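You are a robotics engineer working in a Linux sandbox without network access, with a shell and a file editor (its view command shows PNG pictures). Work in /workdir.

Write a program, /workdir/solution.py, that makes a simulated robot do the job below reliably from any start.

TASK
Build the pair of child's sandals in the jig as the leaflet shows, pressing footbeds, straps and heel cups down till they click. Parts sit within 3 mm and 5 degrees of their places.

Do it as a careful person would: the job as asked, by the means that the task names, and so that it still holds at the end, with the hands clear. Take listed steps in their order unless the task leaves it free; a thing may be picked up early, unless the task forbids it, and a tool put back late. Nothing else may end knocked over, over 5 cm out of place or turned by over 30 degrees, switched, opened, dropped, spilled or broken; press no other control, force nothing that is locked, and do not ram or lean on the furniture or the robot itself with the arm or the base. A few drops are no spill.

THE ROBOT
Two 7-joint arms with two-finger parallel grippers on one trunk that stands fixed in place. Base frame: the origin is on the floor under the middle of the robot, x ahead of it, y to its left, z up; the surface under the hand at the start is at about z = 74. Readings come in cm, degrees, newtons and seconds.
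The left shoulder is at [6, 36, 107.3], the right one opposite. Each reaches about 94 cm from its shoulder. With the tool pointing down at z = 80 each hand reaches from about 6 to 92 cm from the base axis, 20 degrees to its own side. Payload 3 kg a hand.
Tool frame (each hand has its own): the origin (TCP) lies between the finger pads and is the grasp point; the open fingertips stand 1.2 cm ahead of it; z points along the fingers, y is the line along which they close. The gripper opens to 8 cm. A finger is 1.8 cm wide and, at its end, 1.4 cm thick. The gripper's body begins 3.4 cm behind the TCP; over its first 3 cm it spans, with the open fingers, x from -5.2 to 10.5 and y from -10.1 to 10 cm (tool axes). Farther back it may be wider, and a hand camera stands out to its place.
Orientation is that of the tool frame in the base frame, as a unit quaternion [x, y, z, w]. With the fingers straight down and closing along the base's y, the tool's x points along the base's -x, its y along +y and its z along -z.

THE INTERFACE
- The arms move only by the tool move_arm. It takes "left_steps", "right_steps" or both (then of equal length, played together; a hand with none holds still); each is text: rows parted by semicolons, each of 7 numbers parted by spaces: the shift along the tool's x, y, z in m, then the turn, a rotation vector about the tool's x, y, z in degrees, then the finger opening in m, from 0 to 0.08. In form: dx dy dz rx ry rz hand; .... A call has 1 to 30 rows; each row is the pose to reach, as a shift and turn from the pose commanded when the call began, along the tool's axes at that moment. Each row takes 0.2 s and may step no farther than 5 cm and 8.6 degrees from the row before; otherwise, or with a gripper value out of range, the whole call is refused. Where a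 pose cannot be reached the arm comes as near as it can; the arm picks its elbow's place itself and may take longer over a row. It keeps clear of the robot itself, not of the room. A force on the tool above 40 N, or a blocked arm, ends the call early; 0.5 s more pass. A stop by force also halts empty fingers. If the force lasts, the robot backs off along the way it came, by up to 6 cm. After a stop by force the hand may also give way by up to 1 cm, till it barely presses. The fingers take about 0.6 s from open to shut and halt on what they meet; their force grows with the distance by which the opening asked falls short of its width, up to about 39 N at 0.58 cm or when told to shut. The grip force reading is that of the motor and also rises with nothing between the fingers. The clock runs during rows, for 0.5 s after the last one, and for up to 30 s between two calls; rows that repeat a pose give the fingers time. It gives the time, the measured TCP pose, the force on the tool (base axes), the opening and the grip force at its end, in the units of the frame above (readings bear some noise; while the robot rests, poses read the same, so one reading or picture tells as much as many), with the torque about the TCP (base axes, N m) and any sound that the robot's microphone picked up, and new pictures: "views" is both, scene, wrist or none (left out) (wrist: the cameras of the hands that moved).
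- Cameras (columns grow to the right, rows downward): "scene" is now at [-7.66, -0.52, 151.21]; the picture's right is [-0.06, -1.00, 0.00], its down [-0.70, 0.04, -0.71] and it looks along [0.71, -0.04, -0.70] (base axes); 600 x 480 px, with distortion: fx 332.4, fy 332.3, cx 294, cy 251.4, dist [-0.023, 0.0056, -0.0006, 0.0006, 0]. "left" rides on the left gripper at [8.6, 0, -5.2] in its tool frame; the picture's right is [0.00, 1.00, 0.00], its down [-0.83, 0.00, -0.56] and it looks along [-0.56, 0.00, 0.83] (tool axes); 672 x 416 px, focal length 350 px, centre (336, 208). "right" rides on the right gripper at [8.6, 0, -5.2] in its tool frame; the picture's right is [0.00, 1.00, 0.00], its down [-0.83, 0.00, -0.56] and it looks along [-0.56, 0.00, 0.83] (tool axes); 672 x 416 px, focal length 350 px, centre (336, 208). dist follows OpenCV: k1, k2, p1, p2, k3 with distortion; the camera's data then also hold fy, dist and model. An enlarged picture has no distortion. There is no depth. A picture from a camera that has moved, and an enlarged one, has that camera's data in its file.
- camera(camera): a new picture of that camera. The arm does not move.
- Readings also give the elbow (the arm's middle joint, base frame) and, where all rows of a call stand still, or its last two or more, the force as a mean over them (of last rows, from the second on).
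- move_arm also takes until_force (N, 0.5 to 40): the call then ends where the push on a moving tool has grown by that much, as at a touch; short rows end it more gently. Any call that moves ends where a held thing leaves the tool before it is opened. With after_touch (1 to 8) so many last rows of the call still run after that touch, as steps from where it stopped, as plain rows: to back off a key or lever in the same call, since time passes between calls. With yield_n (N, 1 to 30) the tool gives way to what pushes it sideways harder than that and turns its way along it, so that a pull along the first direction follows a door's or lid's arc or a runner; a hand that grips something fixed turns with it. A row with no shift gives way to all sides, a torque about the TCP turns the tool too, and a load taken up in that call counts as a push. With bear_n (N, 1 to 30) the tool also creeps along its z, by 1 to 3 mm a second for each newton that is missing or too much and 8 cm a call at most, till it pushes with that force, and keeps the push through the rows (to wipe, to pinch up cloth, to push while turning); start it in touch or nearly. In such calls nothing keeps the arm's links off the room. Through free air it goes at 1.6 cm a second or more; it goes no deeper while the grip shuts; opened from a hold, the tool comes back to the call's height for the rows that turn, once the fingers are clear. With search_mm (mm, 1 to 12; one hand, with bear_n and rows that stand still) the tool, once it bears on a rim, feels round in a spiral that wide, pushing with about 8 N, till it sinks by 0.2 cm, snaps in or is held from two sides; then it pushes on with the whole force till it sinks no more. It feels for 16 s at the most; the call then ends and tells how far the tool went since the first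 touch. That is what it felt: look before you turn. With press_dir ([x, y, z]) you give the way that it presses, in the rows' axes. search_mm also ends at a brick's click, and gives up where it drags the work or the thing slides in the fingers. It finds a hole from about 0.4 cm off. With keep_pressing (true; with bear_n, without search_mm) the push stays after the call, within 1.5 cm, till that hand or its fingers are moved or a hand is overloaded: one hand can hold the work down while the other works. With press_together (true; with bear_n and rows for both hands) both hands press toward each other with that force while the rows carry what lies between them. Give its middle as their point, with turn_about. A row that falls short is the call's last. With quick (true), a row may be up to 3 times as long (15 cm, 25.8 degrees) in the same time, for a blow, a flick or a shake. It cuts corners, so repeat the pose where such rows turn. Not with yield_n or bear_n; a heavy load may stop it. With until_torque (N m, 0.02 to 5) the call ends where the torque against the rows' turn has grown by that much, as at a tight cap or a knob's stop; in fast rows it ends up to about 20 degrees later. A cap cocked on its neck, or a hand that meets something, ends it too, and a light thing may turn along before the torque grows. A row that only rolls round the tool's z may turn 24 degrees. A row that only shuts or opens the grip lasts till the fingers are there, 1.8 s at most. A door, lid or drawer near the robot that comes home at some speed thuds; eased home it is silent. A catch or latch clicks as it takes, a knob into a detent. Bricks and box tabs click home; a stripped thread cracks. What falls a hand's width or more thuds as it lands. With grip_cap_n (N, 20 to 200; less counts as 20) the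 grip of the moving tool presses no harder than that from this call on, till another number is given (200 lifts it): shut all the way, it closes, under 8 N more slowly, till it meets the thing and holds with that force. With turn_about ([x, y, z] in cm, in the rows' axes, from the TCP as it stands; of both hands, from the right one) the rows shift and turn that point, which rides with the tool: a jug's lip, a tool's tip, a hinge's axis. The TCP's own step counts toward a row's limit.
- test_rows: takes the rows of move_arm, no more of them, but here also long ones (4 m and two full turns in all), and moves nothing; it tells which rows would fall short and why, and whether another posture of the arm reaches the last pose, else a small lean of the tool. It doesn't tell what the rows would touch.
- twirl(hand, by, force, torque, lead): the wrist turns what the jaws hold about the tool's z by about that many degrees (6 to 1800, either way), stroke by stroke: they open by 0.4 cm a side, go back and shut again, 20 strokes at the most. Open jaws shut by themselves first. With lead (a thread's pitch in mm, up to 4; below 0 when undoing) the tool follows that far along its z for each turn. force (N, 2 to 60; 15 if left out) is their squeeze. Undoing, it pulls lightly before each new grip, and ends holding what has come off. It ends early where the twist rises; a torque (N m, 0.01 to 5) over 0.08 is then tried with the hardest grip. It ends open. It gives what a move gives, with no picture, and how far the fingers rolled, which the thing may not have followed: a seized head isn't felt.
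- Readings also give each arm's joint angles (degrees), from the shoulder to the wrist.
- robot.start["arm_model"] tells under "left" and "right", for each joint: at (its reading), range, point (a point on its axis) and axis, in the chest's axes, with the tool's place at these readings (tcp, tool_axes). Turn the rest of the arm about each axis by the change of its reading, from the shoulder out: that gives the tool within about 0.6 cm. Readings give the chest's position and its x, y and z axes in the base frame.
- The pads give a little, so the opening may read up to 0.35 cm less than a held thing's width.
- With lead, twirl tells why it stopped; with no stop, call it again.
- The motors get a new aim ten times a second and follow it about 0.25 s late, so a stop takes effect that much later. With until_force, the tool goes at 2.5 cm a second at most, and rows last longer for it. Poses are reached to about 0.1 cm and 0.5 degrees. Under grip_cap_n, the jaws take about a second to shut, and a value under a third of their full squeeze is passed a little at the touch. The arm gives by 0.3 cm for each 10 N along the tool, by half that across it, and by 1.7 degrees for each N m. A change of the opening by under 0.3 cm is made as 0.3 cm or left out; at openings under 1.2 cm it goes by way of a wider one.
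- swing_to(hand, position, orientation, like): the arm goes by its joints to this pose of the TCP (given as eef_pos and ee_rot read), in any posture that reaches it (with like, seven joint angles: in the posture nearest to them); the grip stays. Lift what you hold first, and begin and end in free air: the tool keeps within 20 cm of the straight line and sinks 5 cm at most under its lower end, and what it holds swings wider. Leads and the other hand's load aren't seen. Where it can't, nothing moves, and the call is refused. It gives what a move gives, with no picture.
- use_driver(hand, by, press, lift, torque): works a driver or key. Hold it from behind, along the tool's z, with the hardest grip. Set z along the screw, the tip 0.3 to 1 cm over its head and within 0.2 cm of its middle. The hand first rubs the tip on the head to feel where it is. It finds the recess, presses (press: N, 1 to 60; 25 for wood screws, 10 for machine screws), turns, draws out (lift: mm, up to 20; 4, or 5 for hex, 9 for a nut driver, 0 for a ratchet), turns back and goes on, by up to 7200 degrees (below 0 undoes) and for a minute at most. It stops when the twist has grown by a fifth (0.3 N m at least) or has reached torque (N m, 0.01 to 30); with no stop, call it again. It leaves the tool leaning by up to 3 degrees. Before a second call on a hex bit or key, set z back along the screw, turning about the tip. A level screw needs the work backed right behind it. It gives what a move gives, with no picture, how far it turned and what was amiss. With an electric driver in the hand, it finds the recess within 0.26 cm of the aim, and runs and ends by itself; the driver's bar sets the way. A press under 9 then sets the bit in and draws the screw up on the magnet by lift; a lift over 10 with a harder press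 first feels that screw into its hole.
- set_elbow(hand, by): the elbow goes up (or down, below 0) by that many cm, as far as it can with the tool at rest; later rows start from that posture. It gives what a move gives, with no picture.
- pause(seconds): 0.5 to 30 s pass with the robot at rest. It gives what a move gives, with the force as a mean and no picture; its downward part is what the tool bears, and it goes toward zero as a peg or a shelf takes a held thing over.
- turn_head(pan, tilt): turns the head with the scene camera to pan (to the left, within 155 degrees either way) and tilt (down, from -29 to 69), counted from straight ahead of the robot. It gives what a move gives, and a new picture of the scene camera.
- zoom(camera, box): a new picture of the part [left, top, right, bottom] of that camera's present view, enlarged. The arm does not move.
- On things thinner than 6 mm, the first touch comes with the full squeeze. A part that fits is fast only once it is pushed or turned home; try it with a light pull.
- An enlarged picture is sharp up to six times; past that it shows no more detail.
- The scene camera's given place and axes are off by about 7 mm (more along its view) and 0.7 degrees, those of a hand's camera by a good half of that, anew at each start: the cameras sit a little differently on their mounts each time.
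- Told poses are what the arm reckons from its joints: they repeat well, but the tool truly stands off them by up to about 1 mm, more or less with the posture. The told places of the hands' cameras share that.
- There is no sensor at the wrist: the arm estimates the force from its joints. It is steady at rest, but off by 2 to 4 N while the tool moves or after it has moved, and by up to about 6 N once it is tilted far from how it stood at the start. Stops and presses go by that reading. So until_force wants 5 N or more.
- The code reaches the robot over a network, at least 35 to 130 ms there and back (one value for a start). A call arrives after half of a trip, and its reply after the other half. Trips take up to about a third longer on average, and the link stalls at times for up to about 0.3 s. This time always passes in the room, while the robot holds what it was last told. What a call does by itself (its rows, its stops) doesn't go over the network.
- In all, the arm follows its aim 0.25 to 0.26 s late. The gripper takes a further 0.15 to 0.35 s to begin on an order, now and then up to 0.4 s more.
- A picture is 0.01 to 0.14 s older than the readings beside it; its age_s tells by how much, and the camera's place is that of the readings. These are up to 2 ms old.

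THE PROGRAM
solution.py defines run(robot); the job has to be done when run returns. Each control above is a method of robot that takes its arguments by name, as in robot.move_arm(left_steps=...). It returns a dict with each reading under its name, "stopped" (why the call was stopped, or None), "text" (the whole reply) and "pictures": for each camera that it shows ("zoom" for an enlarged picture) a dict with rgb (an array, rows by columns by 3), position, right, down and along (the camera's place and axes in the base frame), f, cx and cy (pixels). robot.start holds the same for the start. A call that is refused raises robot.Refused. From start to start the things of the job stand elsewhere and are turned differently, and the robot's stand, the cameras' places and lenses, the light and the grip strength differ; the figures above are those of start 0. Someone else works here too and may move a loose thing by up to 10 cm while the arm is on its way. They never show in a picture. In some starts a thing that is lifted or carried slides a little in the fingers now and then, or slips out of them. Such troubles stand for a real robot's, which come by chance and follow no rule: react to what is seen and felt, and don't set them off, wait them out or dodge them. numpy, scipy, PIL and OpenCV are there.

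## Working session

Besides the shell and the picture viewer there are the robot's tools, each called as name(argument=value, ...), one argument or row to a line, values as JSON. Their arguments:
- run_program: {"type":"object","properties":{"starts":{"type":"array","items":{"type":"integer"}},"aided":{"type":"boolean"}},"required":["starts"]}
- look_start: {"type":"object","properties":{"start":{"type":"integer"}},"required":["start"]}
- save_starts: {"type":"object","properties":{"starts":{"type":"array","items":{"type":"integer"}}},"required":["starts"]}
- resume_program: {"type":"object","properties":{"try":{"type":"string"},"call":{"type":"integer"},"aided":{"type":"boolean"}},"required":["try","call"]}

Start 0 reads:
clock: 0.0
left_eef_pos: [57.75, 35.65, 106.66]
left_ee_rot: [0.0, 1.0, 0.0, 0.0]
left_force: [0.0, 0.0, 0.0]
left_moment: [0.0, 0.0, 0.0]
left_width: 8.0
left_finger_force: 0.1
left_joint angles: [0.5, -4.8, -0.1, 124.9, 0.0, 59.9, 0.4]
left_elbow: [11.6, 36.02, 139.48]
right_eef_pos: [59.42, -21.32, 101.38]
right_ee_rot: [-0.001, 1.0, 0.001, 0.0]
right_force: [0.0, 0.0, 0.0]
right_moment: [0.0, 0.0, 0.0]
right_width: 8.0
right_finger_force: 0.0
right_joint angles: [10.8, 4.7, 4.6, 121.6, -0.4, 53.7, 15.6]
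right_elbow: [16.4, -33.29, 138.12]
chest position: [0.01, 0.01, 107.31]
chest axes: [[1.0, 0.0, 0.0], [0.0, 1.0, 0.0], [0.0, 0.0, 1.0]]
head pan, tilt: [-3.4, 44.5]
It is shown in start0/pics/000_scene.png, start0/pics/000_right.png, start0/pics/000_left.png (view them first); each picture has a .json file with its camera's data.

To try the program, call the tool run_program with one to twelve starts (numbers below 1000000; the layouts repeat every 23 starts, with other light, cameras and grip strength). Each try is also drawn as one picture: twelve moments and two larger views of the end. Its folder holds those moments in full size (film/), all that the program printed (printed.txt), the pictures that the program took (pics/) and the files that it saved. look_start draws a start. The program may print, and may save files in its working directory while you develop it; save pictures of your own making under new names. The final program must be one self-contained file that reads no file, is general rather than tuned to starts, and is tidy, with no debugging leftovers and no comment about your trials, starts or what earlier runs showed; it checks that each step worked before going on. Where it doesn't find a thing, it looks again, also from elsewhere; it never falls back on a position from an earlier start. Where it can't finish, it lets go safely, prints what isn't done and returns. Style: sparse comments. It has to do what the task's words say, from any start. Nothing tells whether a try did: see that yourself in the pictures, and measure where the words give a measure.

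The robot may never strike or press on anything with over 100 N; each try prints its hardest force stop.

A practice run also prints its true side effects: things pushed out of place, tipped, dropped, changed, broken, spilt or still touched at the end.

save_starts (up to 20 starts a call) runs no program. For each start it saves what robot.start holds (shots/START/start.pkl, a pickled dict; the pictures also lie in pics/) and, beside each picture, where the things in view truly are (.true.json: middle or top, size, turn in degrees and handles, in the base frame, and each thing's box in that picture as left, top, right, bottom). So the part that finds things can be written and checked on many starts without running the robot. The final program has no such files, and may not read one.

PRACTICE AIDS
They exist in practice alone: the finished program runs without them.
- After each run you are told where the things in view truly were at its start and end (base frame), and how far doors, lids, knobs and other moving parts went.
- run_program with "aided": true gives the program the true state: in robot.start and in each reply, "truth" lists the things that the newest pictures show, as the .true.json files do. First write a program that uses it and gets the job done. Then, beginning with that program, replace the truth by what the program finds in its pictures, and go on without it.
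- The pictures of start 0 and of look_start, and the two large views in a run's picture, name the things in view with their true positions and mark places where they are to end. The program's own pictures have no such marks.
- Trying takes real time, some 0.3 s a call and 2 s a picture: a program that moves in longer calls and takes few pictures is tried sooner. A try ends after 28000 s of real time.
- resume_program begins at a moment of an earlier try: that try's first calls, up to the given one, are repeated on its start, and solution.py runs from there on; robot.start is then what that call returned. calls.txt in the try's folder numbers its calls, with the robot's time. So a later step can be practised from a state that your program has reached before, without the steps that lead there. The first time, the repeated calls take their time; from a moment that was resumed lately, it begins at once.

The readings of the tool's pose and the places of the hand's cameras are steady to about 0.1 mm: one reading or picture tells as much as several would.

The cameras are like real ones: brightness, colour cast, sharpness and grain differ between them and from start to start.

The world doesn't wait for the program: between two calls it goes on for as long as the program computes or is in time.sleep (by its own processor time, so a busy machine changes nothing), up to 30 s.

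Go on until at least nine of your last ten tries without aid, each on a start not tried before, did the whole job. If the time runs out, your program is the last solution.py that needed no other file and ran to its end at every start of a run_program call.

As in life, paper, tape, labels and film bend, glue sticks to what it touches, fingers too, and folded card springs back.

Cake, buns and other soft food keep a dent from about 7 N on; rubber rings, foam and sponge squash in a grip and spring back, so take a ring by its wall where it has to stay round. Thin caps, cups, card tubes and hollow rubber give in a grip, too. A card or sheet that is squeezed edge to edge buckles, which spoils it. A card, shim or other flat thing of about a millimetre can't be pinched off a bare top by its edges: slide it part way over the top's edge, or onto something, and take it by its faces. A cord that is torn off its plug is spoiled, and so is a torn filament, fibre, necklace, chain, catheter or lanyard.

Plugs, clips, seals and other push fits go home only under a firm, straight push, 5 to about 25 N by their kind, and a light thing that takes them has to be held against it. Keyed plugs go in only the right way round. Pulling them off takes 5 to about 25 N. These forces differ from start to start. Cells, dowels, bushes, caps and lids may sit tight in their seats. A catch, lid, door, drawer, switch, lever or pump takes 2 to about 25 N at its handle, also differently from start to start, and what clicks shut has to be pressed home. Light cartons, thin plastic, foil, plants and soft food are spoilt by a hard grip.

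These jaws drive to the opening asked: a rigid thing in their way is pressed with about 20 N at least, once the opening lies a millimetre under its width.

```bash
cd /workdir; ls -laR . | head -60; cat start0/pics/*.json; python3 -V; nproc; free -g
```

```text
.:
total 16
drwxr-xr-x  4 agent agent 4096 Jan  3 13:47 .
drwxr-xr-x 22 root  root  4096 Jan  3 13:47 ..
drwxr-xr-x  2 agent agent 4096 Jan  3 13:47 pics
drwxr-xr-x  3 agent agent 4096 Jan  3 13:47 start0

./pics:
total 8
drwxr-xr-x 2 agent agent 4096 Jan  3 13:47 .
drwxr-xr-x 4 agent agent 4096 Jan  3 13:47 ..

./start0:
total 12
drwxr-xr-x 3 agent agent 4096 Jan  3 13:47 .
drwxr-xr-x 4 agent agent 4096 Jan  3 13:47 ..
drwxr-xr-x 2 agent agent 4096 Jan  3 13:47 pics

./start0/pics:
total 1104
drwxr-xr-x 2 agent agent   4096 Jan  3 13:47 .
drwxr-xr-x 3 agent agent   4096 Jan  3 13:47 ..
-rw-r--r-- 1 agent agent    193 Jan  1  1970 000_left.json
-rw-r--r-- 1 agent agent 333317 Jan  1  1970 000_left.png
-rw-r--r-- 1 agent agent    193 Jan  1  1970 000_right.json
-rw-r--r-- 1 agent agent 340591 Jan  1  1970 000_right.png
-rw-r--r-- 1 agent agent    275 Jan  1  1970 000_scene.json
-rw-r--r-- 1 agent agent 429560 Jan  1  1970 000_scene.png
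{"position": [49.12, 35.55, 111.97], "right": [-0.0002, 1.0, -0.0014], "down": [0.8268, 0.001, 0.5625], "along": [0.5625, -0.001, -0.8268], "f": 350.3, "cx": 336.0, "cy": 208.0, "age_s": 0.127}{"position": [50.83, -21.33, 106.65], "right": [-0.0018, 1.0, -0.0005], "down": [0.8272, 0.0018, 0.562], "along": [0.562, 0.0006, -0.8272], "f": 350.3, "cx": 336.0, "cy": 208.0, "age_s": 0.124}{"position": [-7.66, -0.52, 151.21], "right": [-0.0593, -0.9982, 0.0], "down": [-0.6995, 0.0415, -0.7134], "along": [0.7121, -0.0423, -0.7008], "f": 332.4, "cx": 294.0, "cy": 251.4, "fy": 332.3, "dist": [-0.023, 0.0056, -0.0006, 0.0006, 0], "model": "radial", "age_s": 0.109}Python 3.13.15
2
               total        used        free      shared  buff/cache   available
Mem:               3           0           3           0           0           3
Swap:              0           0           0
```

View /workdir/start0/pics/000_scene.png

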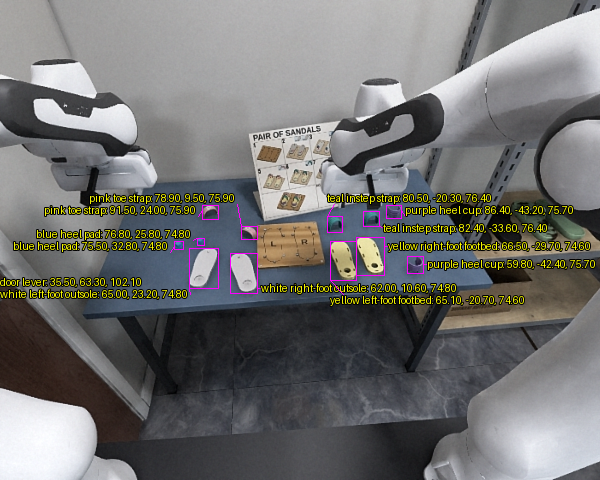

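View /workdir/start0/pics/000_right.png

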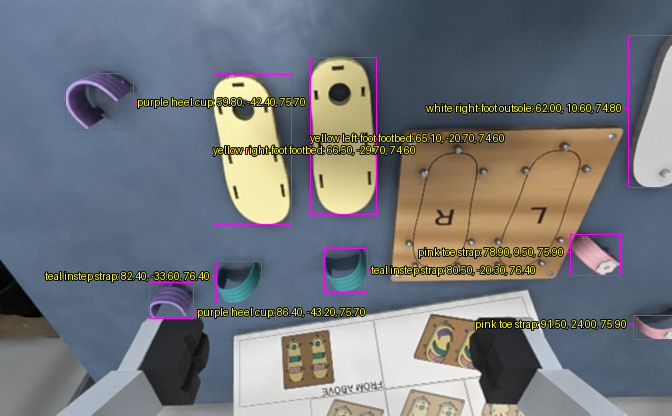

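View /workdir/start0/pics/000_left.png

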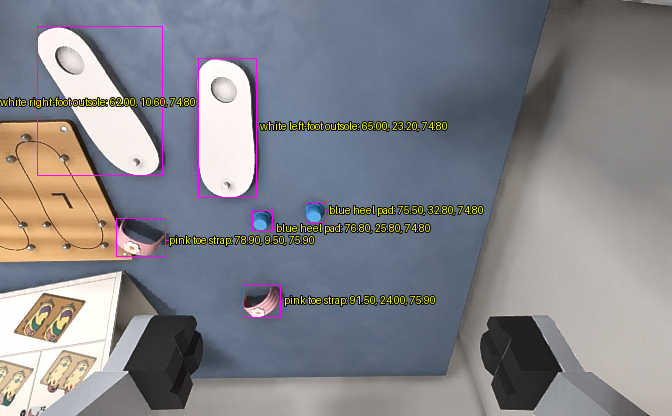

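save_starts(
  starts=[0,1,2,3,4,5,6,7,8,9,10,11],
)

```text
shots/0: start.pkl, pics/000_scene.true.json, pics/000_right.true.json, pics/000_left.true.json
shots/1: start.pkl, pics/000_scene.true.json, pics/000_right.true.json, pics/000_left.true.json
shots/2: start.pkl, pics/000_scene.true.json, pics/000_right.true.json, pics/000_left.true.json
shots/3: start.pkl, pics/000_scene.true.json, pics/000_right.true.json, pics/000_left.true.json
shots/4: start.pkl, pics/000_scene.true.json, pics/000_right.true.json, pics/000_left.true.json
shots/5: start.pkl, pics/000_scene.true.json, pics/000_right.true.json, pics/000_left.true.json
shots/6: start.pkl, pics/000_scene.true.json, pics/000_right.true.json, pics/000_left.true.json
shots/7: start.pkl, pics/000_scene.true.json, pics/000_right.true.json, pics/000_left.true.json
shots/8: start.pkl, pics/000_scene.true.json, pics/000_right.true.json, pics/000_left.true.json
shots/9: start.pkl, pics/000_scene.true.json, pics/000_right.true.json, pics/000_left.true.json
shots/10: start.pkl, pics/000_scene.true.json, pics/000_right.true.json, pics/000_left.true.json
shots/11: start.pkl, pics/000_scene.true.json, pics/000_right.true.json, pics/000_left.true.json
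```

save_starts(
  starts=[12,13,14,15,16,17,18,19,20,21,22],
)

```text
shots/12: start.pkl, pics/000_scene.true.json, pics/000_right.true.json, pics/000_left.true.json
shots/13: start.pkl, pics/000_scene.true.json, pics/000_right.true.json, pics/000_left.true.json
shots/14: start.pkl, pics/000_scene.true.json, pics/000_right.true.json, pics/000_left.true.json
shots/15: start.pkl, pics/000_scene.true.json, pics/000_right.true.json, pics/000_left.true.json
shots/16: start.pkl, pics/000_scene.true.json, pics/000_right.true.json, pics/000_left.true.json
shots/17: start.pkl, pics/000_scene.true.json, pics/000_right.true.json, pics/000_left.true.json
shots/18: start.pkl, pics/000_scene.true.json, pics/000_right.true.json, pics/000_left.true.json
shots/19: start.pkl, pics/000_scene.true.json, pics/000_right.true.json, pics/000_left.true.json
shots/20: start.pkl, pics/000_scene.true.json, pics/000_right.true.json, pics/000_left.true.json
shots/21: start.pkl, pics/000_scene.true.json, pics/000_right.true.json, pics/000_left.true.json
shots/22: start.pkl, pics/000_scene.true.json, pics/000_right.true.json, pics/000_left.true.json
```

```bash
cd /workdir; ls shots/0/pics; cat shots/0/pics/000_scene.true.json; echo; python3 -c "
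import pickle
s=pickle.load(open('shots/0/start.pkl','rb'))
for k,v in s.items():
    if k=='pictures':
        for c,p in v.items(): print(c,{a:(b if a!='rgb' else b.shape) for a,b in p.items()})
    else: print(k,repr(v))
"; pip list 2>/dev/null
```

```text
000_left.json
000_left.png
000_left.true.json
000_right.json
000_right.png
000_right.true.json
000_scene.json
000_scene.png
000_scene.true.json
{"time_s": 0.0, "things": [{"name": "white left-foot outsole", "centre": [65.0, 23.2, 74.8], "size": [6.4, 16.1, 1.6], "yaw": -98.0, "tilt": 0, "foot_top_z": [74.0, 75.6], "box": [189, 248, 218, 288]}, {"name": "blue heel pad", "centre": [76.8, 25.8, 74.8], "size": [2.6, 2.6, 1.6], "yaw": -95.0, "tilt": 0, "foot_top_z": [74.0, 75.6], "box": [197, 238, 204, 245]}, {"name": "white right-foot outsole", "centre": [62.0, 10.6, 74.8], "size": [6.4, 16.1, 1.6], "yaw": -75.0, "tilt": 0, "foot_top_z": [74.0, 75.6], "box": [230, 253, 257, 293]}, {"name": "blue heel pad", "centre": [75.5, 32.8, 74.8], "size": [2.6, 2.6, 1.6], "yaw": -115.0, "tilt": 0, "foot_top_z": [74.0, 75.6], "box": [174, 241, 183, 249]}, {"name": "yellow left-foot footbed", "centre": [65.1, -20.7, 74.6], "size": [6.4, 16.1, 1.2], "yaw": -86.0, "tilt": 0, "foot_top_z": [74.0, 75.2], "box": [330, 241, 356, 280]}, {"name": "pink toe strap", "centre": [91.5, 24.0, 75.9], "size": [5.3, 2.3, 3.8], "yaw": -62.0, "tilt": 0, "foot_top_z": [74.0, 77.7], "box": [202, 205, 218, 219]}, {"name": "teal instep strap", "centre": [80.5, -20.3, 76.4], "size": [4.8, 2.3, 4.8], "yaw": -71.0, "tilt": 0, "foot_top_z": [74.0, 78.7], "box": [327, 216, 342, 232]}, {"name": "purple heel cup", "centre": [59.8, -42.4, 75.7], "size": [4.5, 3.0, 3.4], "yaw": -54.0, "tilt": 0, "foot_top_z": [74.0, 77.4], "box": [407, 256, 423, 273]}, {"name": "yellow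 right-foot footbed", "centre": [66.5, -29.7, 74.6], "size": [6.4, 16.1, 1.2], "yaw": -88.0, "tilt": 0, "foot_top_z": [74.0, 75.2], "box": [356, 237, 384, 275]}, {"name": "pink toe strap", "centre": [78.9, 9.5, 75.9], "size": [5.3, 2.3, 3.8], "yaw": -124.0, "tilt": 0, "foot_top_z": [74.0, 77.7], "box": [241, 226, 257, 239]}, {"name": "teal instep strap", "centre": [82.4, -33.6, 76.4], "size": [4.8, 2.3, 4.8], "yaw": -79.0, "tilt": 0, "foot_top_z": [74.0, 78.7], "box": [363, 211, 379, 226]}, {"name": "purple heel cup", "centre": [86.4, -43.2, 75.7], "size": [4.5, 3.0, 3.4], "yaw": -84.0, "tilt": 0, "foot_top_z": [74.0, 77.4], "box": [386, 205, 401, 218]}, {"name": "door lever", "centre": [35.5, 63.3, 102.1], "handles": [[32.6, 55.4, 102.2]], "moves": "turns", "axis": [0.02, -1.0, 0.0], "pivot": [39.5, 61.4, 102.0], "now": -0.0, "shut_open": [0.0, 40.0], "box": [-22, 273, -1, 309]}]}
stopped None
text 'clock: 0.0\nleft_eef_pos: [57.75, 35.65, 106.66]\nleft_ee_rot: [0.0, 1.0, 0.0, 0.0]\nleft_force: [0.0, 0.0, 0.0]\nleft_moment: [0.0, 0.0, 0.0]\nleft_width: 8.0\nleft_finger_force: 0.1\nleft_joint angles: [0.5, -4.8, -0.1, 124.9, 0.0, 59.9, 0.4]\nleft_elbow: [11.6, 36.02, 139.48]\nright_eef_pos: [59.42, -21.32, 101.38]\nright_ee_rot: [-0.001, 1.0, 0.001, 0.0]\nright_force: [0.0, 0.0, 0.0]\nright_moment: [0.0, 0.0, 0.0]\nright_width: 8.0\nright_finger_force: 0.0\nright_joint angles: [10.8, 4.7, 4.6, 121.6, -0.4, 53.7, 15.6]\nright_elbow: [16.4, -33.29, 138.12]\nchest position: [0.01, 0.01, 107.31]\nchest axes: [[1.0, 0.0, 0.0], [0.0, 1.0, 0.0], [0.0, 0.0, 1.0]]\nhead pan, tilt: [-3.4, 44.5]'
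clock 0.0
left_eef_pos [57.75, 35.65, 106.66]
left_ee_rot [0.0, 1.0, 0.0, 0.0]
left_force [0.0, 0.0, 0.0]
left_moment [0.0, 0.0, 0.0]
left_width 8.0
left_finger_force 0.1
left_joint angles [0.5, -4.8, -0.1, 124.9, 0.0, 59.9, 0.4]
left_elbow [11.6, 36.02, 139.48]
right_eef_pos [59.42, -21.32, 101.38]
right_ee_rot [-0.001, 1.0, 0.001, 0.0]
right_force [0.0, 0.0, 0.0]
right_moment [0.0, 0.0, 0.0]
right_width 8.0
right_finger_force 0.0
right_joint angles [10.8, 4.7, 4.6, 121.6, -0.4, 53.7, 15.6]
right_elbow [16.4, -33.29, 138.12]
chest position [0.01, 0.01, 107.31]
chest axes [[1.0, 0.0, 0.0], [0.0, 1.0, 0.0], [0.0, 0.0, 1.0]]
head pan, tilt [-3.4, 44.5]
scene {'position': array([ -7.66,  -0.52, 151.21]), 'right': array([-0.0593, -0.9982,  0.    ]), 'down': array([-0.6995,  0.0415, -0.7134]), 'along': array([ 0.7121, -0.0423, -0.7008]), 'f': 332.4, 'cx': 294.0, 'cy': 251.4, 'fy': 332.3, 'dist': array([-0.023 ,  0.0056, -0.0006,  0.0006,  0.    ]), 'model': 'radial', 'age_s': 0.109, 'rgb': (480, 600, 3)}
right {'position': array([ 50.83, -21.33, 106.65]), 'right': array([-1.8e-03,  1.0e+00, -5.0e-04]), 'down': array([0.8272, 0.0018, 0.562 ]), 'along': array([ 5.620e-01,  6.000e-04, -8.272e-01]), 'f': 350.3, 'cx': 336.0, 'cy': 208.0, 'age_s': 0.124, 'rgb': (416, 672, 3)}
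left {'position': array([ 49.12,  35.55, 111.97]), 'right': array([-2.0e-04,  1.0e+00, -1.4e-03]), 'down': array([0.8268, 0.001 , 0.5625]), 'along': array([ 0.5625, -0.001 , -0.8268]), 'f': 350.3, 'cx': 336.0, 'cy': 208.0, 'age_s': 0.127, 'rgb': (416, 672, 3)}
arm_model {'left': {'at': [0.52, -4.78, -0.14, 124.86, -0.02, 59.89, 0.37], 'range': [[-164.0, 164.0], [-99.0, 99.0], [-164.0, 164.0], [6.0, 174.0], [-164.0, 164.0], [-33.0, 179.0], [-209.0, 119.0]], 'point': [[6.0, 36.0, 0.0], [6.0, 36.0, 0.0], [3.37, 36.02, 31.49], [11.59, 35.97, 32.18], [48.95, 35.72, 20.07], [48.95, 35.72, 20.07], [57.75, 35.67, 9.37]], 'axis': [[0.0, 0.0, -1.0], [0.009, 1.0, 0.0], [0.0834, -0.0008, -0.9965], [0.0065, 1.0, -0.0002], [-0.8653, 0.0057, 0.5012], [0.0066, 1.0, 0.0], [-0.0004, 0.0, 1.0]], 'slides': [False, False, False, False, False, False, False], 'tcp': [57.76, 35.67, -0.63], 'tool_axes': [[-1.0, 0.0002, -0.0004], [0.0002, 1.0, 0.0], [0.0004, 0.0, -1.0]]}, 'right': {'at': [10.79, 4.65, 4.63, 121.63, -0.4, 53.71, 15.57], 'range': [[-164.0, 164.0], [-99.0, 99.0], [-164.0, 164.0], [6.0, 174.0], [-164.0, 164.0], [-33.0, 179.0], [-209.0, 119.0]], 'point': [[6.0, -36.0, 0.0], [6.0, -36.0, 0.0], [8.52, -35.52, 31.5], [16.44, -33.33, 30.83], [50.97, -23.71, 14.76], [50.97, -23.71, 14.76], [59.44, -21.33, 4.07]], 'axis': [[0.0, 0.0, 1.0], [-0.1872, 0.9823, 0.0], [0.0797, 0.0152, 0.9967], [-0.2656, 0.9641, 0.0065], [0.7762, 0.2179, -0.5916], [-0.2696, 0.963, 0.0009], [0.0001, 0.001, -1.0]], 'slides': [False, False, False, False, False, False, False], 'tcp': [59.44, -21.32, -5.93], 'tool_axes': [[-1.0, -0.0012, -0.0001], [-0.0012, 1.0, 0.001], [0.0001, 0.001, -1.0]]}}
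```

```bash
cd /workdir; python3 -c "
from PIL import Image
import numpy as np
for g in range(2):
  W=Image.new('RGB',(1800,4*330))
  for i in range(12):
    s=g*12+i
    if s>22: break
    im=Image.open(f'shots/{s}/pics/000_scene.png').crop((110,110,490,320)).resize((600,330),Image.LANCZOS)
    W.paste(im,((i%3)*600,(i//3)*330))
  W.save(f'pics/all{g}.png')
"
python3 -c "
import json
for s in range(23):
    t=json.load(open(f'shots/{s}/pics/000_scene.true.json'))
    print(s)
    for o in t['things']:
        print('   ',o['name'],o['centre'],o.get('size'),o.get('yaw'),o.get('tilt'),o.get('foot_top_z'))
" | head -150; python3 -c "import cv2,scipy,numpy;print(cv2.__version__,scipy.__version__,numpy.__version__)"
```

```text
0
    white left-foot outsole [65.0, 23.2, 74.8] [6.4, 16.1, 1.6] -98.0 0 [74.0, 75.6]
    blue heel pad [76.8, 25.8, 74.8] [2.6, 2.6, 1.6] -95.0 0 [74.0, 75.6]
    white right-foot outsole [62.0, 10.6, 74.8] [6.4, 16.1, 1.6] -75.0 0 [74.0, 75.6]
    blue heel pad [75.5, 32.8, 74.8] [2.6, 2.6, 1.6] -115.0 0 [74.0, 75.6]
    yellow left-foot footbed [65.1, -20.7, 74.6] [6.4, 16.1, 1.2] -86.0 0 [74.0, 75.2]
    pink toe strap [91.5, 24.0, 75.9] [5.3, 2.3, 3.8] -62.0 0 [74.0, 77.7]
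    teal instep strap [80.5, -20.3, 76.4] [4.8, 2.3, 4.8] -71.0 0 [74.0, 78.7]
    purple heel cup [59.8, -42.4, 75.7] [4.5, 3.0, 3.4] -54.0 0 [74.0, 77.4]
    yellow right-foot footbed [66.5, -29.7, 74.6] [6.4, 16.1, 1.2] -88.0 0 [74.0, 75.2]
    pink toe strap [78.9, 9.5, 75.9] [5.3, 2.3, 3.8] -124.0 0 [74.0, 77.7]
    teal instep strap [82.4, -33.6, 76.4] [4.8, 2.3, 4.8] -79.0 0 [74.0, 78.7]
    purple heel cup [86.4, -43.2, 75.7] [4.5, 3.0, 3.4] -84.0 0 [74.0, 77.4]
    door lever [35.5, 63.3, 102.1] None None None None
1
    white left-foot outsole [70.6, 20.2, 74.8] [6.4, 16.1, 1.6] -80.0 0 [74.0, 75.6]
    blue heel pad [81.4, 28.5, 74.8] [2.6, 2.6, 1.6] -78.0 0 [74.0, 75.6]
    white right-foot outsole [69.2, 9.4, 74.8] [6.4, 16.1, 1.6] -87.0 0 [74.0, 75.6]
    blue heel pad [68.7, 31.3, 74.8] [2.6, 2.6, 1.6] -66.0 0 [74.0, 75.6]
    yellow left-foot footbed [70.3, -24.0, 74.6] [6.4, 16.1, 1.2] -88.0 0 [74.0, 75.2]
    pink toe strap [82.5, 18.0, 75.9] [5.3, 2.3, 3.8] -87.0 0 [74.0, 77.7]
    teal instep strap [87.0, -25.0, 76.4] [4.8, 2.3, 4.8] -104.0 0 [74.0, 78.7]
    purple heel cup [70.2, -46.9, 75.7] [4.5, 3.0, 3.4] -99.0 0 [74.0, 77.4]
    yellow right-foot footbed [69.4, -35.2, 74.6] [6.4, 16.1, 1.2] -77.0 0 [74.0, 75.2]
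    pink toe strap [80.5, 8.4, 75.9] [5.3, 2.3, 3.8] -98.0 0 [74.0, 77.7]
    teal instep strap [89.0, -34.4, 76.4] [4.8, 2.3, 4.8] -93.0 0 [74.0, 78.7]
    purple heel cup [76.5, -46.0, 75.7] [4.5, 3.0, 3.4] -121.0 0 [74.0, 77.4]
    door lever [37.6, 60.7, 102.1] None None None None
2
    white left-foot outsole [62.3, 26.4, 74.8] [6.4, 16.1, 1.6] -95.0 0 [74.0, 75.6]
    blue heel pad [75.5, 28.3, 74.8] [2.6, 2.6, 1.6] -69.0 0 [74.0, 75.6]
    white right-foot outsole [64.2, 13.4, 74.8] [6.4, 16.1, 1.6] -74.0 0 [74.0, 75.6]
    blue heel pad [66.7, 34.8, 74.8] [2.6, 2.6, 1.6] -98.0 0 [74.0, 75.6]
    yellow left-foot footbed [69.5, -19.0, 74.6] [6.4, 16.1, 1.2] -93.0 0 [74.0, 75.2]
    pink toe strap [83.9, 25.7, 75.9] [5.3, 2.3, 3.8] -81.0 0 [74.0, 77.7]
    teal instep strap [84.7, -20.2, 76.4] [4.8, 2.3, 4.8] -86.0 0 [74.0, 78.7]
    purple heel cup [60.4, -28.7, 75.7] [4.5, 3.0, 3.4] -77.0 0 [74.0, 77.4]
    yellow right-foot footbed [74.3, -28.9, 74.6] [6.4, 16.1, 1.2] -79.0 0 [74.0, 75.2]
    pink toe strap [80.3, 13.3, 75.9] [5.3, 2.3, 3.8] -90.0 0 [74.0, 77.7]
    teal instep strap [86.4, -29.9, 76.4] [4.8, 2.3, 4.8] -75.0 0 [74.0, 78.7]
    purple heel cup [80.5, -38.9, 75.7] [4.5, 3.0, 3.4] -45.0 0 [74.0, 77.4]
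    door lever [32.9, 63.5, 102.1] None None None None
3
    white left-foot outsole [67.1, 31.2, 74.8] [6.4, 16.1, 1.6] -93.0 0 [74.0, 75.6]
    blue heel pad [58.2, 41.0, 74.8] [2.6, 2.6, 1.6] -55.0 0 [74.0, 75.6]
    white right-foot outsole [65.7, 18.1, 74.8] [6.4, 16.1, 1.6] -85.0 0 [74.0, 75.6]
    blue heel pad [80.5, 43.1, 74.8] [2.6, 2.6, 1.6] -85.0 0 [74.0, 75.6]
    yellow left-foot footbed [72.6, -13.3, 74.6] [6.4, 16.1, 1.2] -89.0 0 [74.0, 75.2]
    pink toe strap [80.1, 35.0, 75.9] [5.3, 2.3, 3.8] -83.0 0 [74.0, 77.7]
    teal instep strap [86.5, -11.5, 76.4] [4.8, 2.3, 4.8] -78.0 0 [74.0, 78.7]
    purple heel cup [66.3, -36.5, 75.7] [4.5, 3.0, 3.4] -95.0 0 [74.0, 77.4]
    yellow right-foot footbed [69.8, -24.9, 74.6] [6.4, 16.1, 1.2] -72.0 0 [74.0, 75.2]
    pink toe strap [77.9, 22.8, 75.9] [5.3, 2.3, 3.8] -96.0 0 [74.0, 77.7]
    teal instep strap [87.9, -24.5, 76.4] [4.8, 2.3, 4.8] -79.0 0 [74.0, 78.7]
    purple heel cup [83.2, -32.8, 75.7] [4.5, 3.0, 3.4] -77.0 0 [74.0, 77.4]
    door lever [30.6, 67.0, 102.1] None None None None
4
    white left-foot outsole [66.1, 23.6, 74.8] [6.4, 16.1, 1.6] -92.0 0 [74.0, 75.6]
    blue heel pad [62.0, 32.4, 74.8] [2.6, 2.6, 1.6] -99.0 0 [74.0, 75.6]
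    white right-foot outsole [64.1, 11.9, 74.8] [6.4, 16.1, 1.6] -62.0 0 [74.0, 75.6]
    blue heel pad [80.8, 34.5, 74.8] [2.6, 2.6, 1.6] -114.0 0 [74.0, 75.6]
    yellow left-foot footbed [67.3, -21.7, 74.6] [6.4, 16.1, 1.2] -101.0 0 [74.0, 75.2]
    pink toe strap [78.5, 26.7, 75.9] [5.3, 2.3, 3.8] -61.0 0 [74.0, 77.7]
    teal instep strap [80.4, -21.9, 76.4] [4.8, 2.3, 4.8] -83.0 0 [74.0, 78.7]
    purple heel cup [68.9, -43.8, 75.7] [4.5, 3.0, 3.4] -97.0 0 [74.0, 77.4]
    yellow right-foot footbed [67.1, -32.2, 74.6] [6.4, 16.1, 1.2] -94.0 0 [74.0, 75.2]
    pink toe strap [81.2, 12.9, 75.9] [5.3, 2.3, 3.8] -115.0 0 [74.0, 77.7]
    teal instep strap [79.5, -30.0, 76.4] [4.8, 2.3, 4.8] -73.0 0 [74.0, 78.7]
    purple heel cup [75.7, -45.4, 75.7] [4.5, 3.0, 3.4] -95.0 0 [74.0, 77.4]
    door lever [38.1, 61.8, 102.1] None None None None
5
    white left-foot outsole [69.7, 24.9, 74.8] [6.4, 16.1, 1.6] -91.0 0 [74.0, 75.6]
    blue heel pad [56.3, 27.6, 74.8] [2.6, 2.6, 1.6] -104.0 0 [74.0, 75.6]
    white right-foot outsole [66.4, 14.7, 74.8] [6.4, 16.1, 1.6] -102.0 0 [74.0, 75.6]
    blue heel pad [61.5, 32.0, 74.8] [2.6, 2.6, 1.6] -60.0 0 [74.0, 75.6]
    yellow left-foot footbed [68.1, -21.3, 74.6] [6.4, 16.1, 1.2] -85.0 0 [74.0, 75.2]
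    pink toe strap [82.6, 21.5, 75.9] [5.3, 2.3, 3.8] -97.0 0 [74.0, 77.7]
    teal instep strap [81.6, -19.7, 76.4] [4.8, 2.3, 4.8] -91.0 0 [74.0, 78.7]
    purple heel cup [66.7, -44.5, 75.7] [4.5, 3.0, 3.4] -111.0 0 [74.0, 77.4]
    yellow right-foot footbed [67.8, -33.7, 74.6] [6.4, 16.1, 1.2] -92.0 0 [74.0, 75.2]
    pink toe strap [83.0, 11.9, 75.9] [5.3, 2.3, 3.8] -75.0 0 [74.0, 77.7]
    teal instep strap [80.5, -36.2, 76.4] [4.8, 2.3, 4.8] -113.0 0 [74.0, 78.7]
    purple heel cup [87.3, -37.4, 75.7] [4.5, 3.0, 3.4] -56.0 0 [74.0, 77.4]
    door lever [36.6, 62.9, 102.1] None None None None
6
    white left-foot outsole [64.6, 25.6, 74.8] [6.4, 16.1, 1.6] -82.0 0 [74.0, 75.6]
    blue heel pad [77.4, 35.8, 74.8] [2.6, 2.6, 1.6] -86.0 0 [74.0, 75.6]
    white right-foot outsole [64.9, 14.8, 74.8] [6.4, 16.1, 1.6] -70.0 0 [74.0, 75.6]
    blue heel pad [82.6, 33.3, 74.8] [2.6, 2.6, 1.6] -114.0 0 [74.0, 75.6]
    yellow left-foot footbed [65.2, -18.1, 74.6] [6.4, 16.1, 1.2] -74.0 0 [74.0, 75.2]
    pink toe strap [88.2, 18.8, 75.9] [5.3, 2.3, 3.8] -112.0 0 [74.0, 77.7]
    teal instep strap [83.0, -22.4, 76.4] [4.8, 2.3, 4.8] -99.0 0 [74.0, 78.7]
    purple heel cup [59.7, -41.2, 75.7] [4.5, 3.0, 3.4] -77.0 0 [74.0, 77.4]
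    yellow right-foot footbed [69.4, -31.7, 74.6] [6.4, 16.1, 1.2] -89.0 0 [74.0, 75.2]
    pink toe strap [78.3, 21.7, 75.9] [5.3, 2.3, 3.8] -85.0 0 [74.0, 77.7]
    teal instep strap [82.0, -30.2, 76.4] [4.8, 2.3, 4.8] -76.0 0 [74.0, 78.7]
    purple heel cup [83.2, -38.4, 75.7] [4.5, 3.0, 3.4] -122.0 0 [74.0, 77.4]
    door lever [33.4, 63.9, 102.1] None None None None
7
    white left-foot outsole [68.5, 18.7, 74.8] [6.4, 16.1, 1.6] -101.0 0 [74.0, 75.6]
    blue heel pad [62.6, 28.6, 74.8] [2.6, 2.6, 1.6] -118.0 0 [74.0, 75.6]
    white right-foot outsole [71.3, 9.1, 74.8] [6.4, 16.1, 1.6] -95.0 0 [74.0, 75.6]
    blue heel pad [84.6, 25.7, 74.8] [2.6, 2.6, 1.6] -81.0 0 [74.0, 75.6]
    yellow left-foot footbed [70.5, -27.0, 74.6] [6.4, 16.1, 1.2] -85.0 0 [74.0, 75.2]
    pink toe strap [85.5, 19.2, 75.9] [5.3, 2.3, 3.8] -93.0 0 [74.0, 77.7]
    teal instep strap [81.8, -28.4, 76.4] [4.8, 2.3, 4.8] -94.0 0 [74.0, 78.7]
    purple heel cup [79.9, -50.1, 75.7] [4.5, 3.0, 3.4] -58.0 0 [74.0, 77.4]
    yellow right-foot footbed [67.9, -36.7, 74.6] [6.4, 16.1, 1.2] -96.0 0 [74.0, 75.2]
    pink toe strap [83.8, 12.0, 75.9] [5.3, 2.3, 3.8] -101.0 0 [74.0, 77.7]
    teal instep strap [86.2, -38.8, 76.4] [4.8, 2.3, 4.8] -69.0 0 [74.0, 78.7]
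    purple heel cup [71.3, -48.5, 75.7] [4.5, 3.0, 3.4] -106.0 0 [74.0, 77.4]
    door lever [43.0, 60.3, 102.1] None None None None
    sandal leaflet [98.1, -12.9, 87.3] [42.0, 19.3, 26.5] -86.0 0 [74.0, 100.5]
8
    white left-foot outsole [64.3, 25.2, 74.8] [6.4, 16.1, 1.6] -81.0 0 [74.0, 75.6]
    blue heel pad [68.7, 35.6, 74.8] [2.6, 2.6, 1.6] -102.0 0 [74.0, 75.6]
    white right-foot outsole [68.4, 11.4, 74.8] [6.4, 16.1, 1.6] -87.0 0 [74.0, 75.6]
    blue heel pad [62.8, 32.4, 74.8] [2.6, 2.6, 1.6] -84.0 0 [74.0, 75.6]
    yellow left-foot footbed [66.1, -21.0, 74.6] [6.4, 16.1, 1.2] -78.0 0 [74.0, 75.2]
    pink toe strap [77.3, 22.0, 75.9] [5.3, 2.3, 3.8] -76.0 0 [74.0, 77.7]
    teal instep strap [81.0, -17.0, 76.4] [4.8, 2.3, 4.8] -73.0 0 [74.0, 78.7]
    purple heel cup [69.3, -43.4, 75.7] [4.5, 3.0, 3.4] -92.0 0 [74.0, 77.4]
    yellow right-foot footbed [70.6, -32.6, 74.6] [6.4, 16.1, 1.2] -79.0 0 [74.0, 75.2]
    pink toe strap [82.9, 15.0, 75.9] [5.3, 2.3, 3.8] -84.0 0 [74.0, 77.7]
    teal instep strap [92.2, -29.1, 76.4] [4.8, 2.3, 4.8] -120.0 0 [74.0, 78.7]
    purple heel cup [79.9, -41.8, 75.7] [4.5, 3.0, 3.4] -98.0 0 [74.0, 77.4]
    door lever [35.9, 62.6, 102.1] None None None None
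9
    white left-foot outsole [67.4, 15.3, 74.8] [6.4, 16.1, 1.6] -91.0 0 [74.0, 75.6]
    blue heel pad [67.2, 24.9, 74.8] [2.6, 2.6, 1.6] -121.0 0 [74.0, 75.6]
    white right-foot outsole [69.8, 4.2, 74.8] [6.4, 16.1, 1.6] -110.0 0 [74.0, 75.6]
    blue heel pad [75.9, 24.0, 74.8] [2.6, 2.6, 1.6] -73.0 0 [74.0, 75.6]
    yellow left-foot footbed [66.1, -27.4, 74.6] [6.4, 16.1, 1.2] -93.0 0 [74.0, 75.2]
    pink toe strap [80.7, 16.8, 75.9] [5.3, 2.3, 3.8] -68.0 0 [74.0, 77.7]
    teal instep strap [80.7, -27.0, 76.4] [4.8, 2.3, 4.8] -94.0 0 [74.0, 78.7]
    purple heel cup [62.7, -52.9, 75.7] [4.5, 3.0, 3.4] -102.0 0 [74.0, 77.4]
    yellow right-foot footbed [61.3, -39.6, 74.6] [6.4, 16.1, 1.2] -85.0 0 [74.0, 75.2]
    pink toe strap [83.6, 3.8, 75.9] [5.3, 2.3, 3.8] -70.0 0 [74.0, 77.7]
    teal instep strap [75.9, -39.3, 76.4] [4.8, 2.3, 4.8] -110.0 0 [74.0, 78.7]
    purple heel cup [68.9, -52.4, 75.7] [4.5, 3.0, 3.4] -131.0 0 [74.0, 77.4]
    door lever [42.5, 58.0, 102.1] None None None None
10
    white left-foot outsole [64.6, 26.2, 74.8] [6.4, 16.1, 1.6] -72.0 0 [74.0, 75.6]
    blue heel pad [77.2, 25.8, 74.8] [2.6, 2.6, 1.6] -118.0 0 [74.0, 75.6]
    white right-foot outsole [67.7, 13.2, 74.8] [6.4, 16.1, 1.6] -95.0 0 [74.0, 75.6]
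    blue heel pad [78.5, 34.2, 74.8] [2.6, 2.6, 1.6] -48.0 0 [74.0, 75.6]
    yellow left-foot footbed [68.8, -16.6, 74.6] [6.4, 16.1, 1.2] -101.0 0 [74.0, 75.2]
    pink toe strap [84.0, 29.2, 75.9] [5.3, 2.3, 3.8] -89.0 0 [74.0, 77.7]
    teal instep strap [84.4, -15.4, 76.4] [4.8, 2.3, 4.8] -103.0 0 [74.0, 78.7]
    purple heel cup [63.6, -40.4, 75.7] [4.5, 3.0, 3.4] -119.0 0 [74.0, 77.4]
4.12.0 1.16.1 2.3.5Exception ignored on flushing sys.stdout:
BrokenPipeError: [Errno 32] Broken pipe
```

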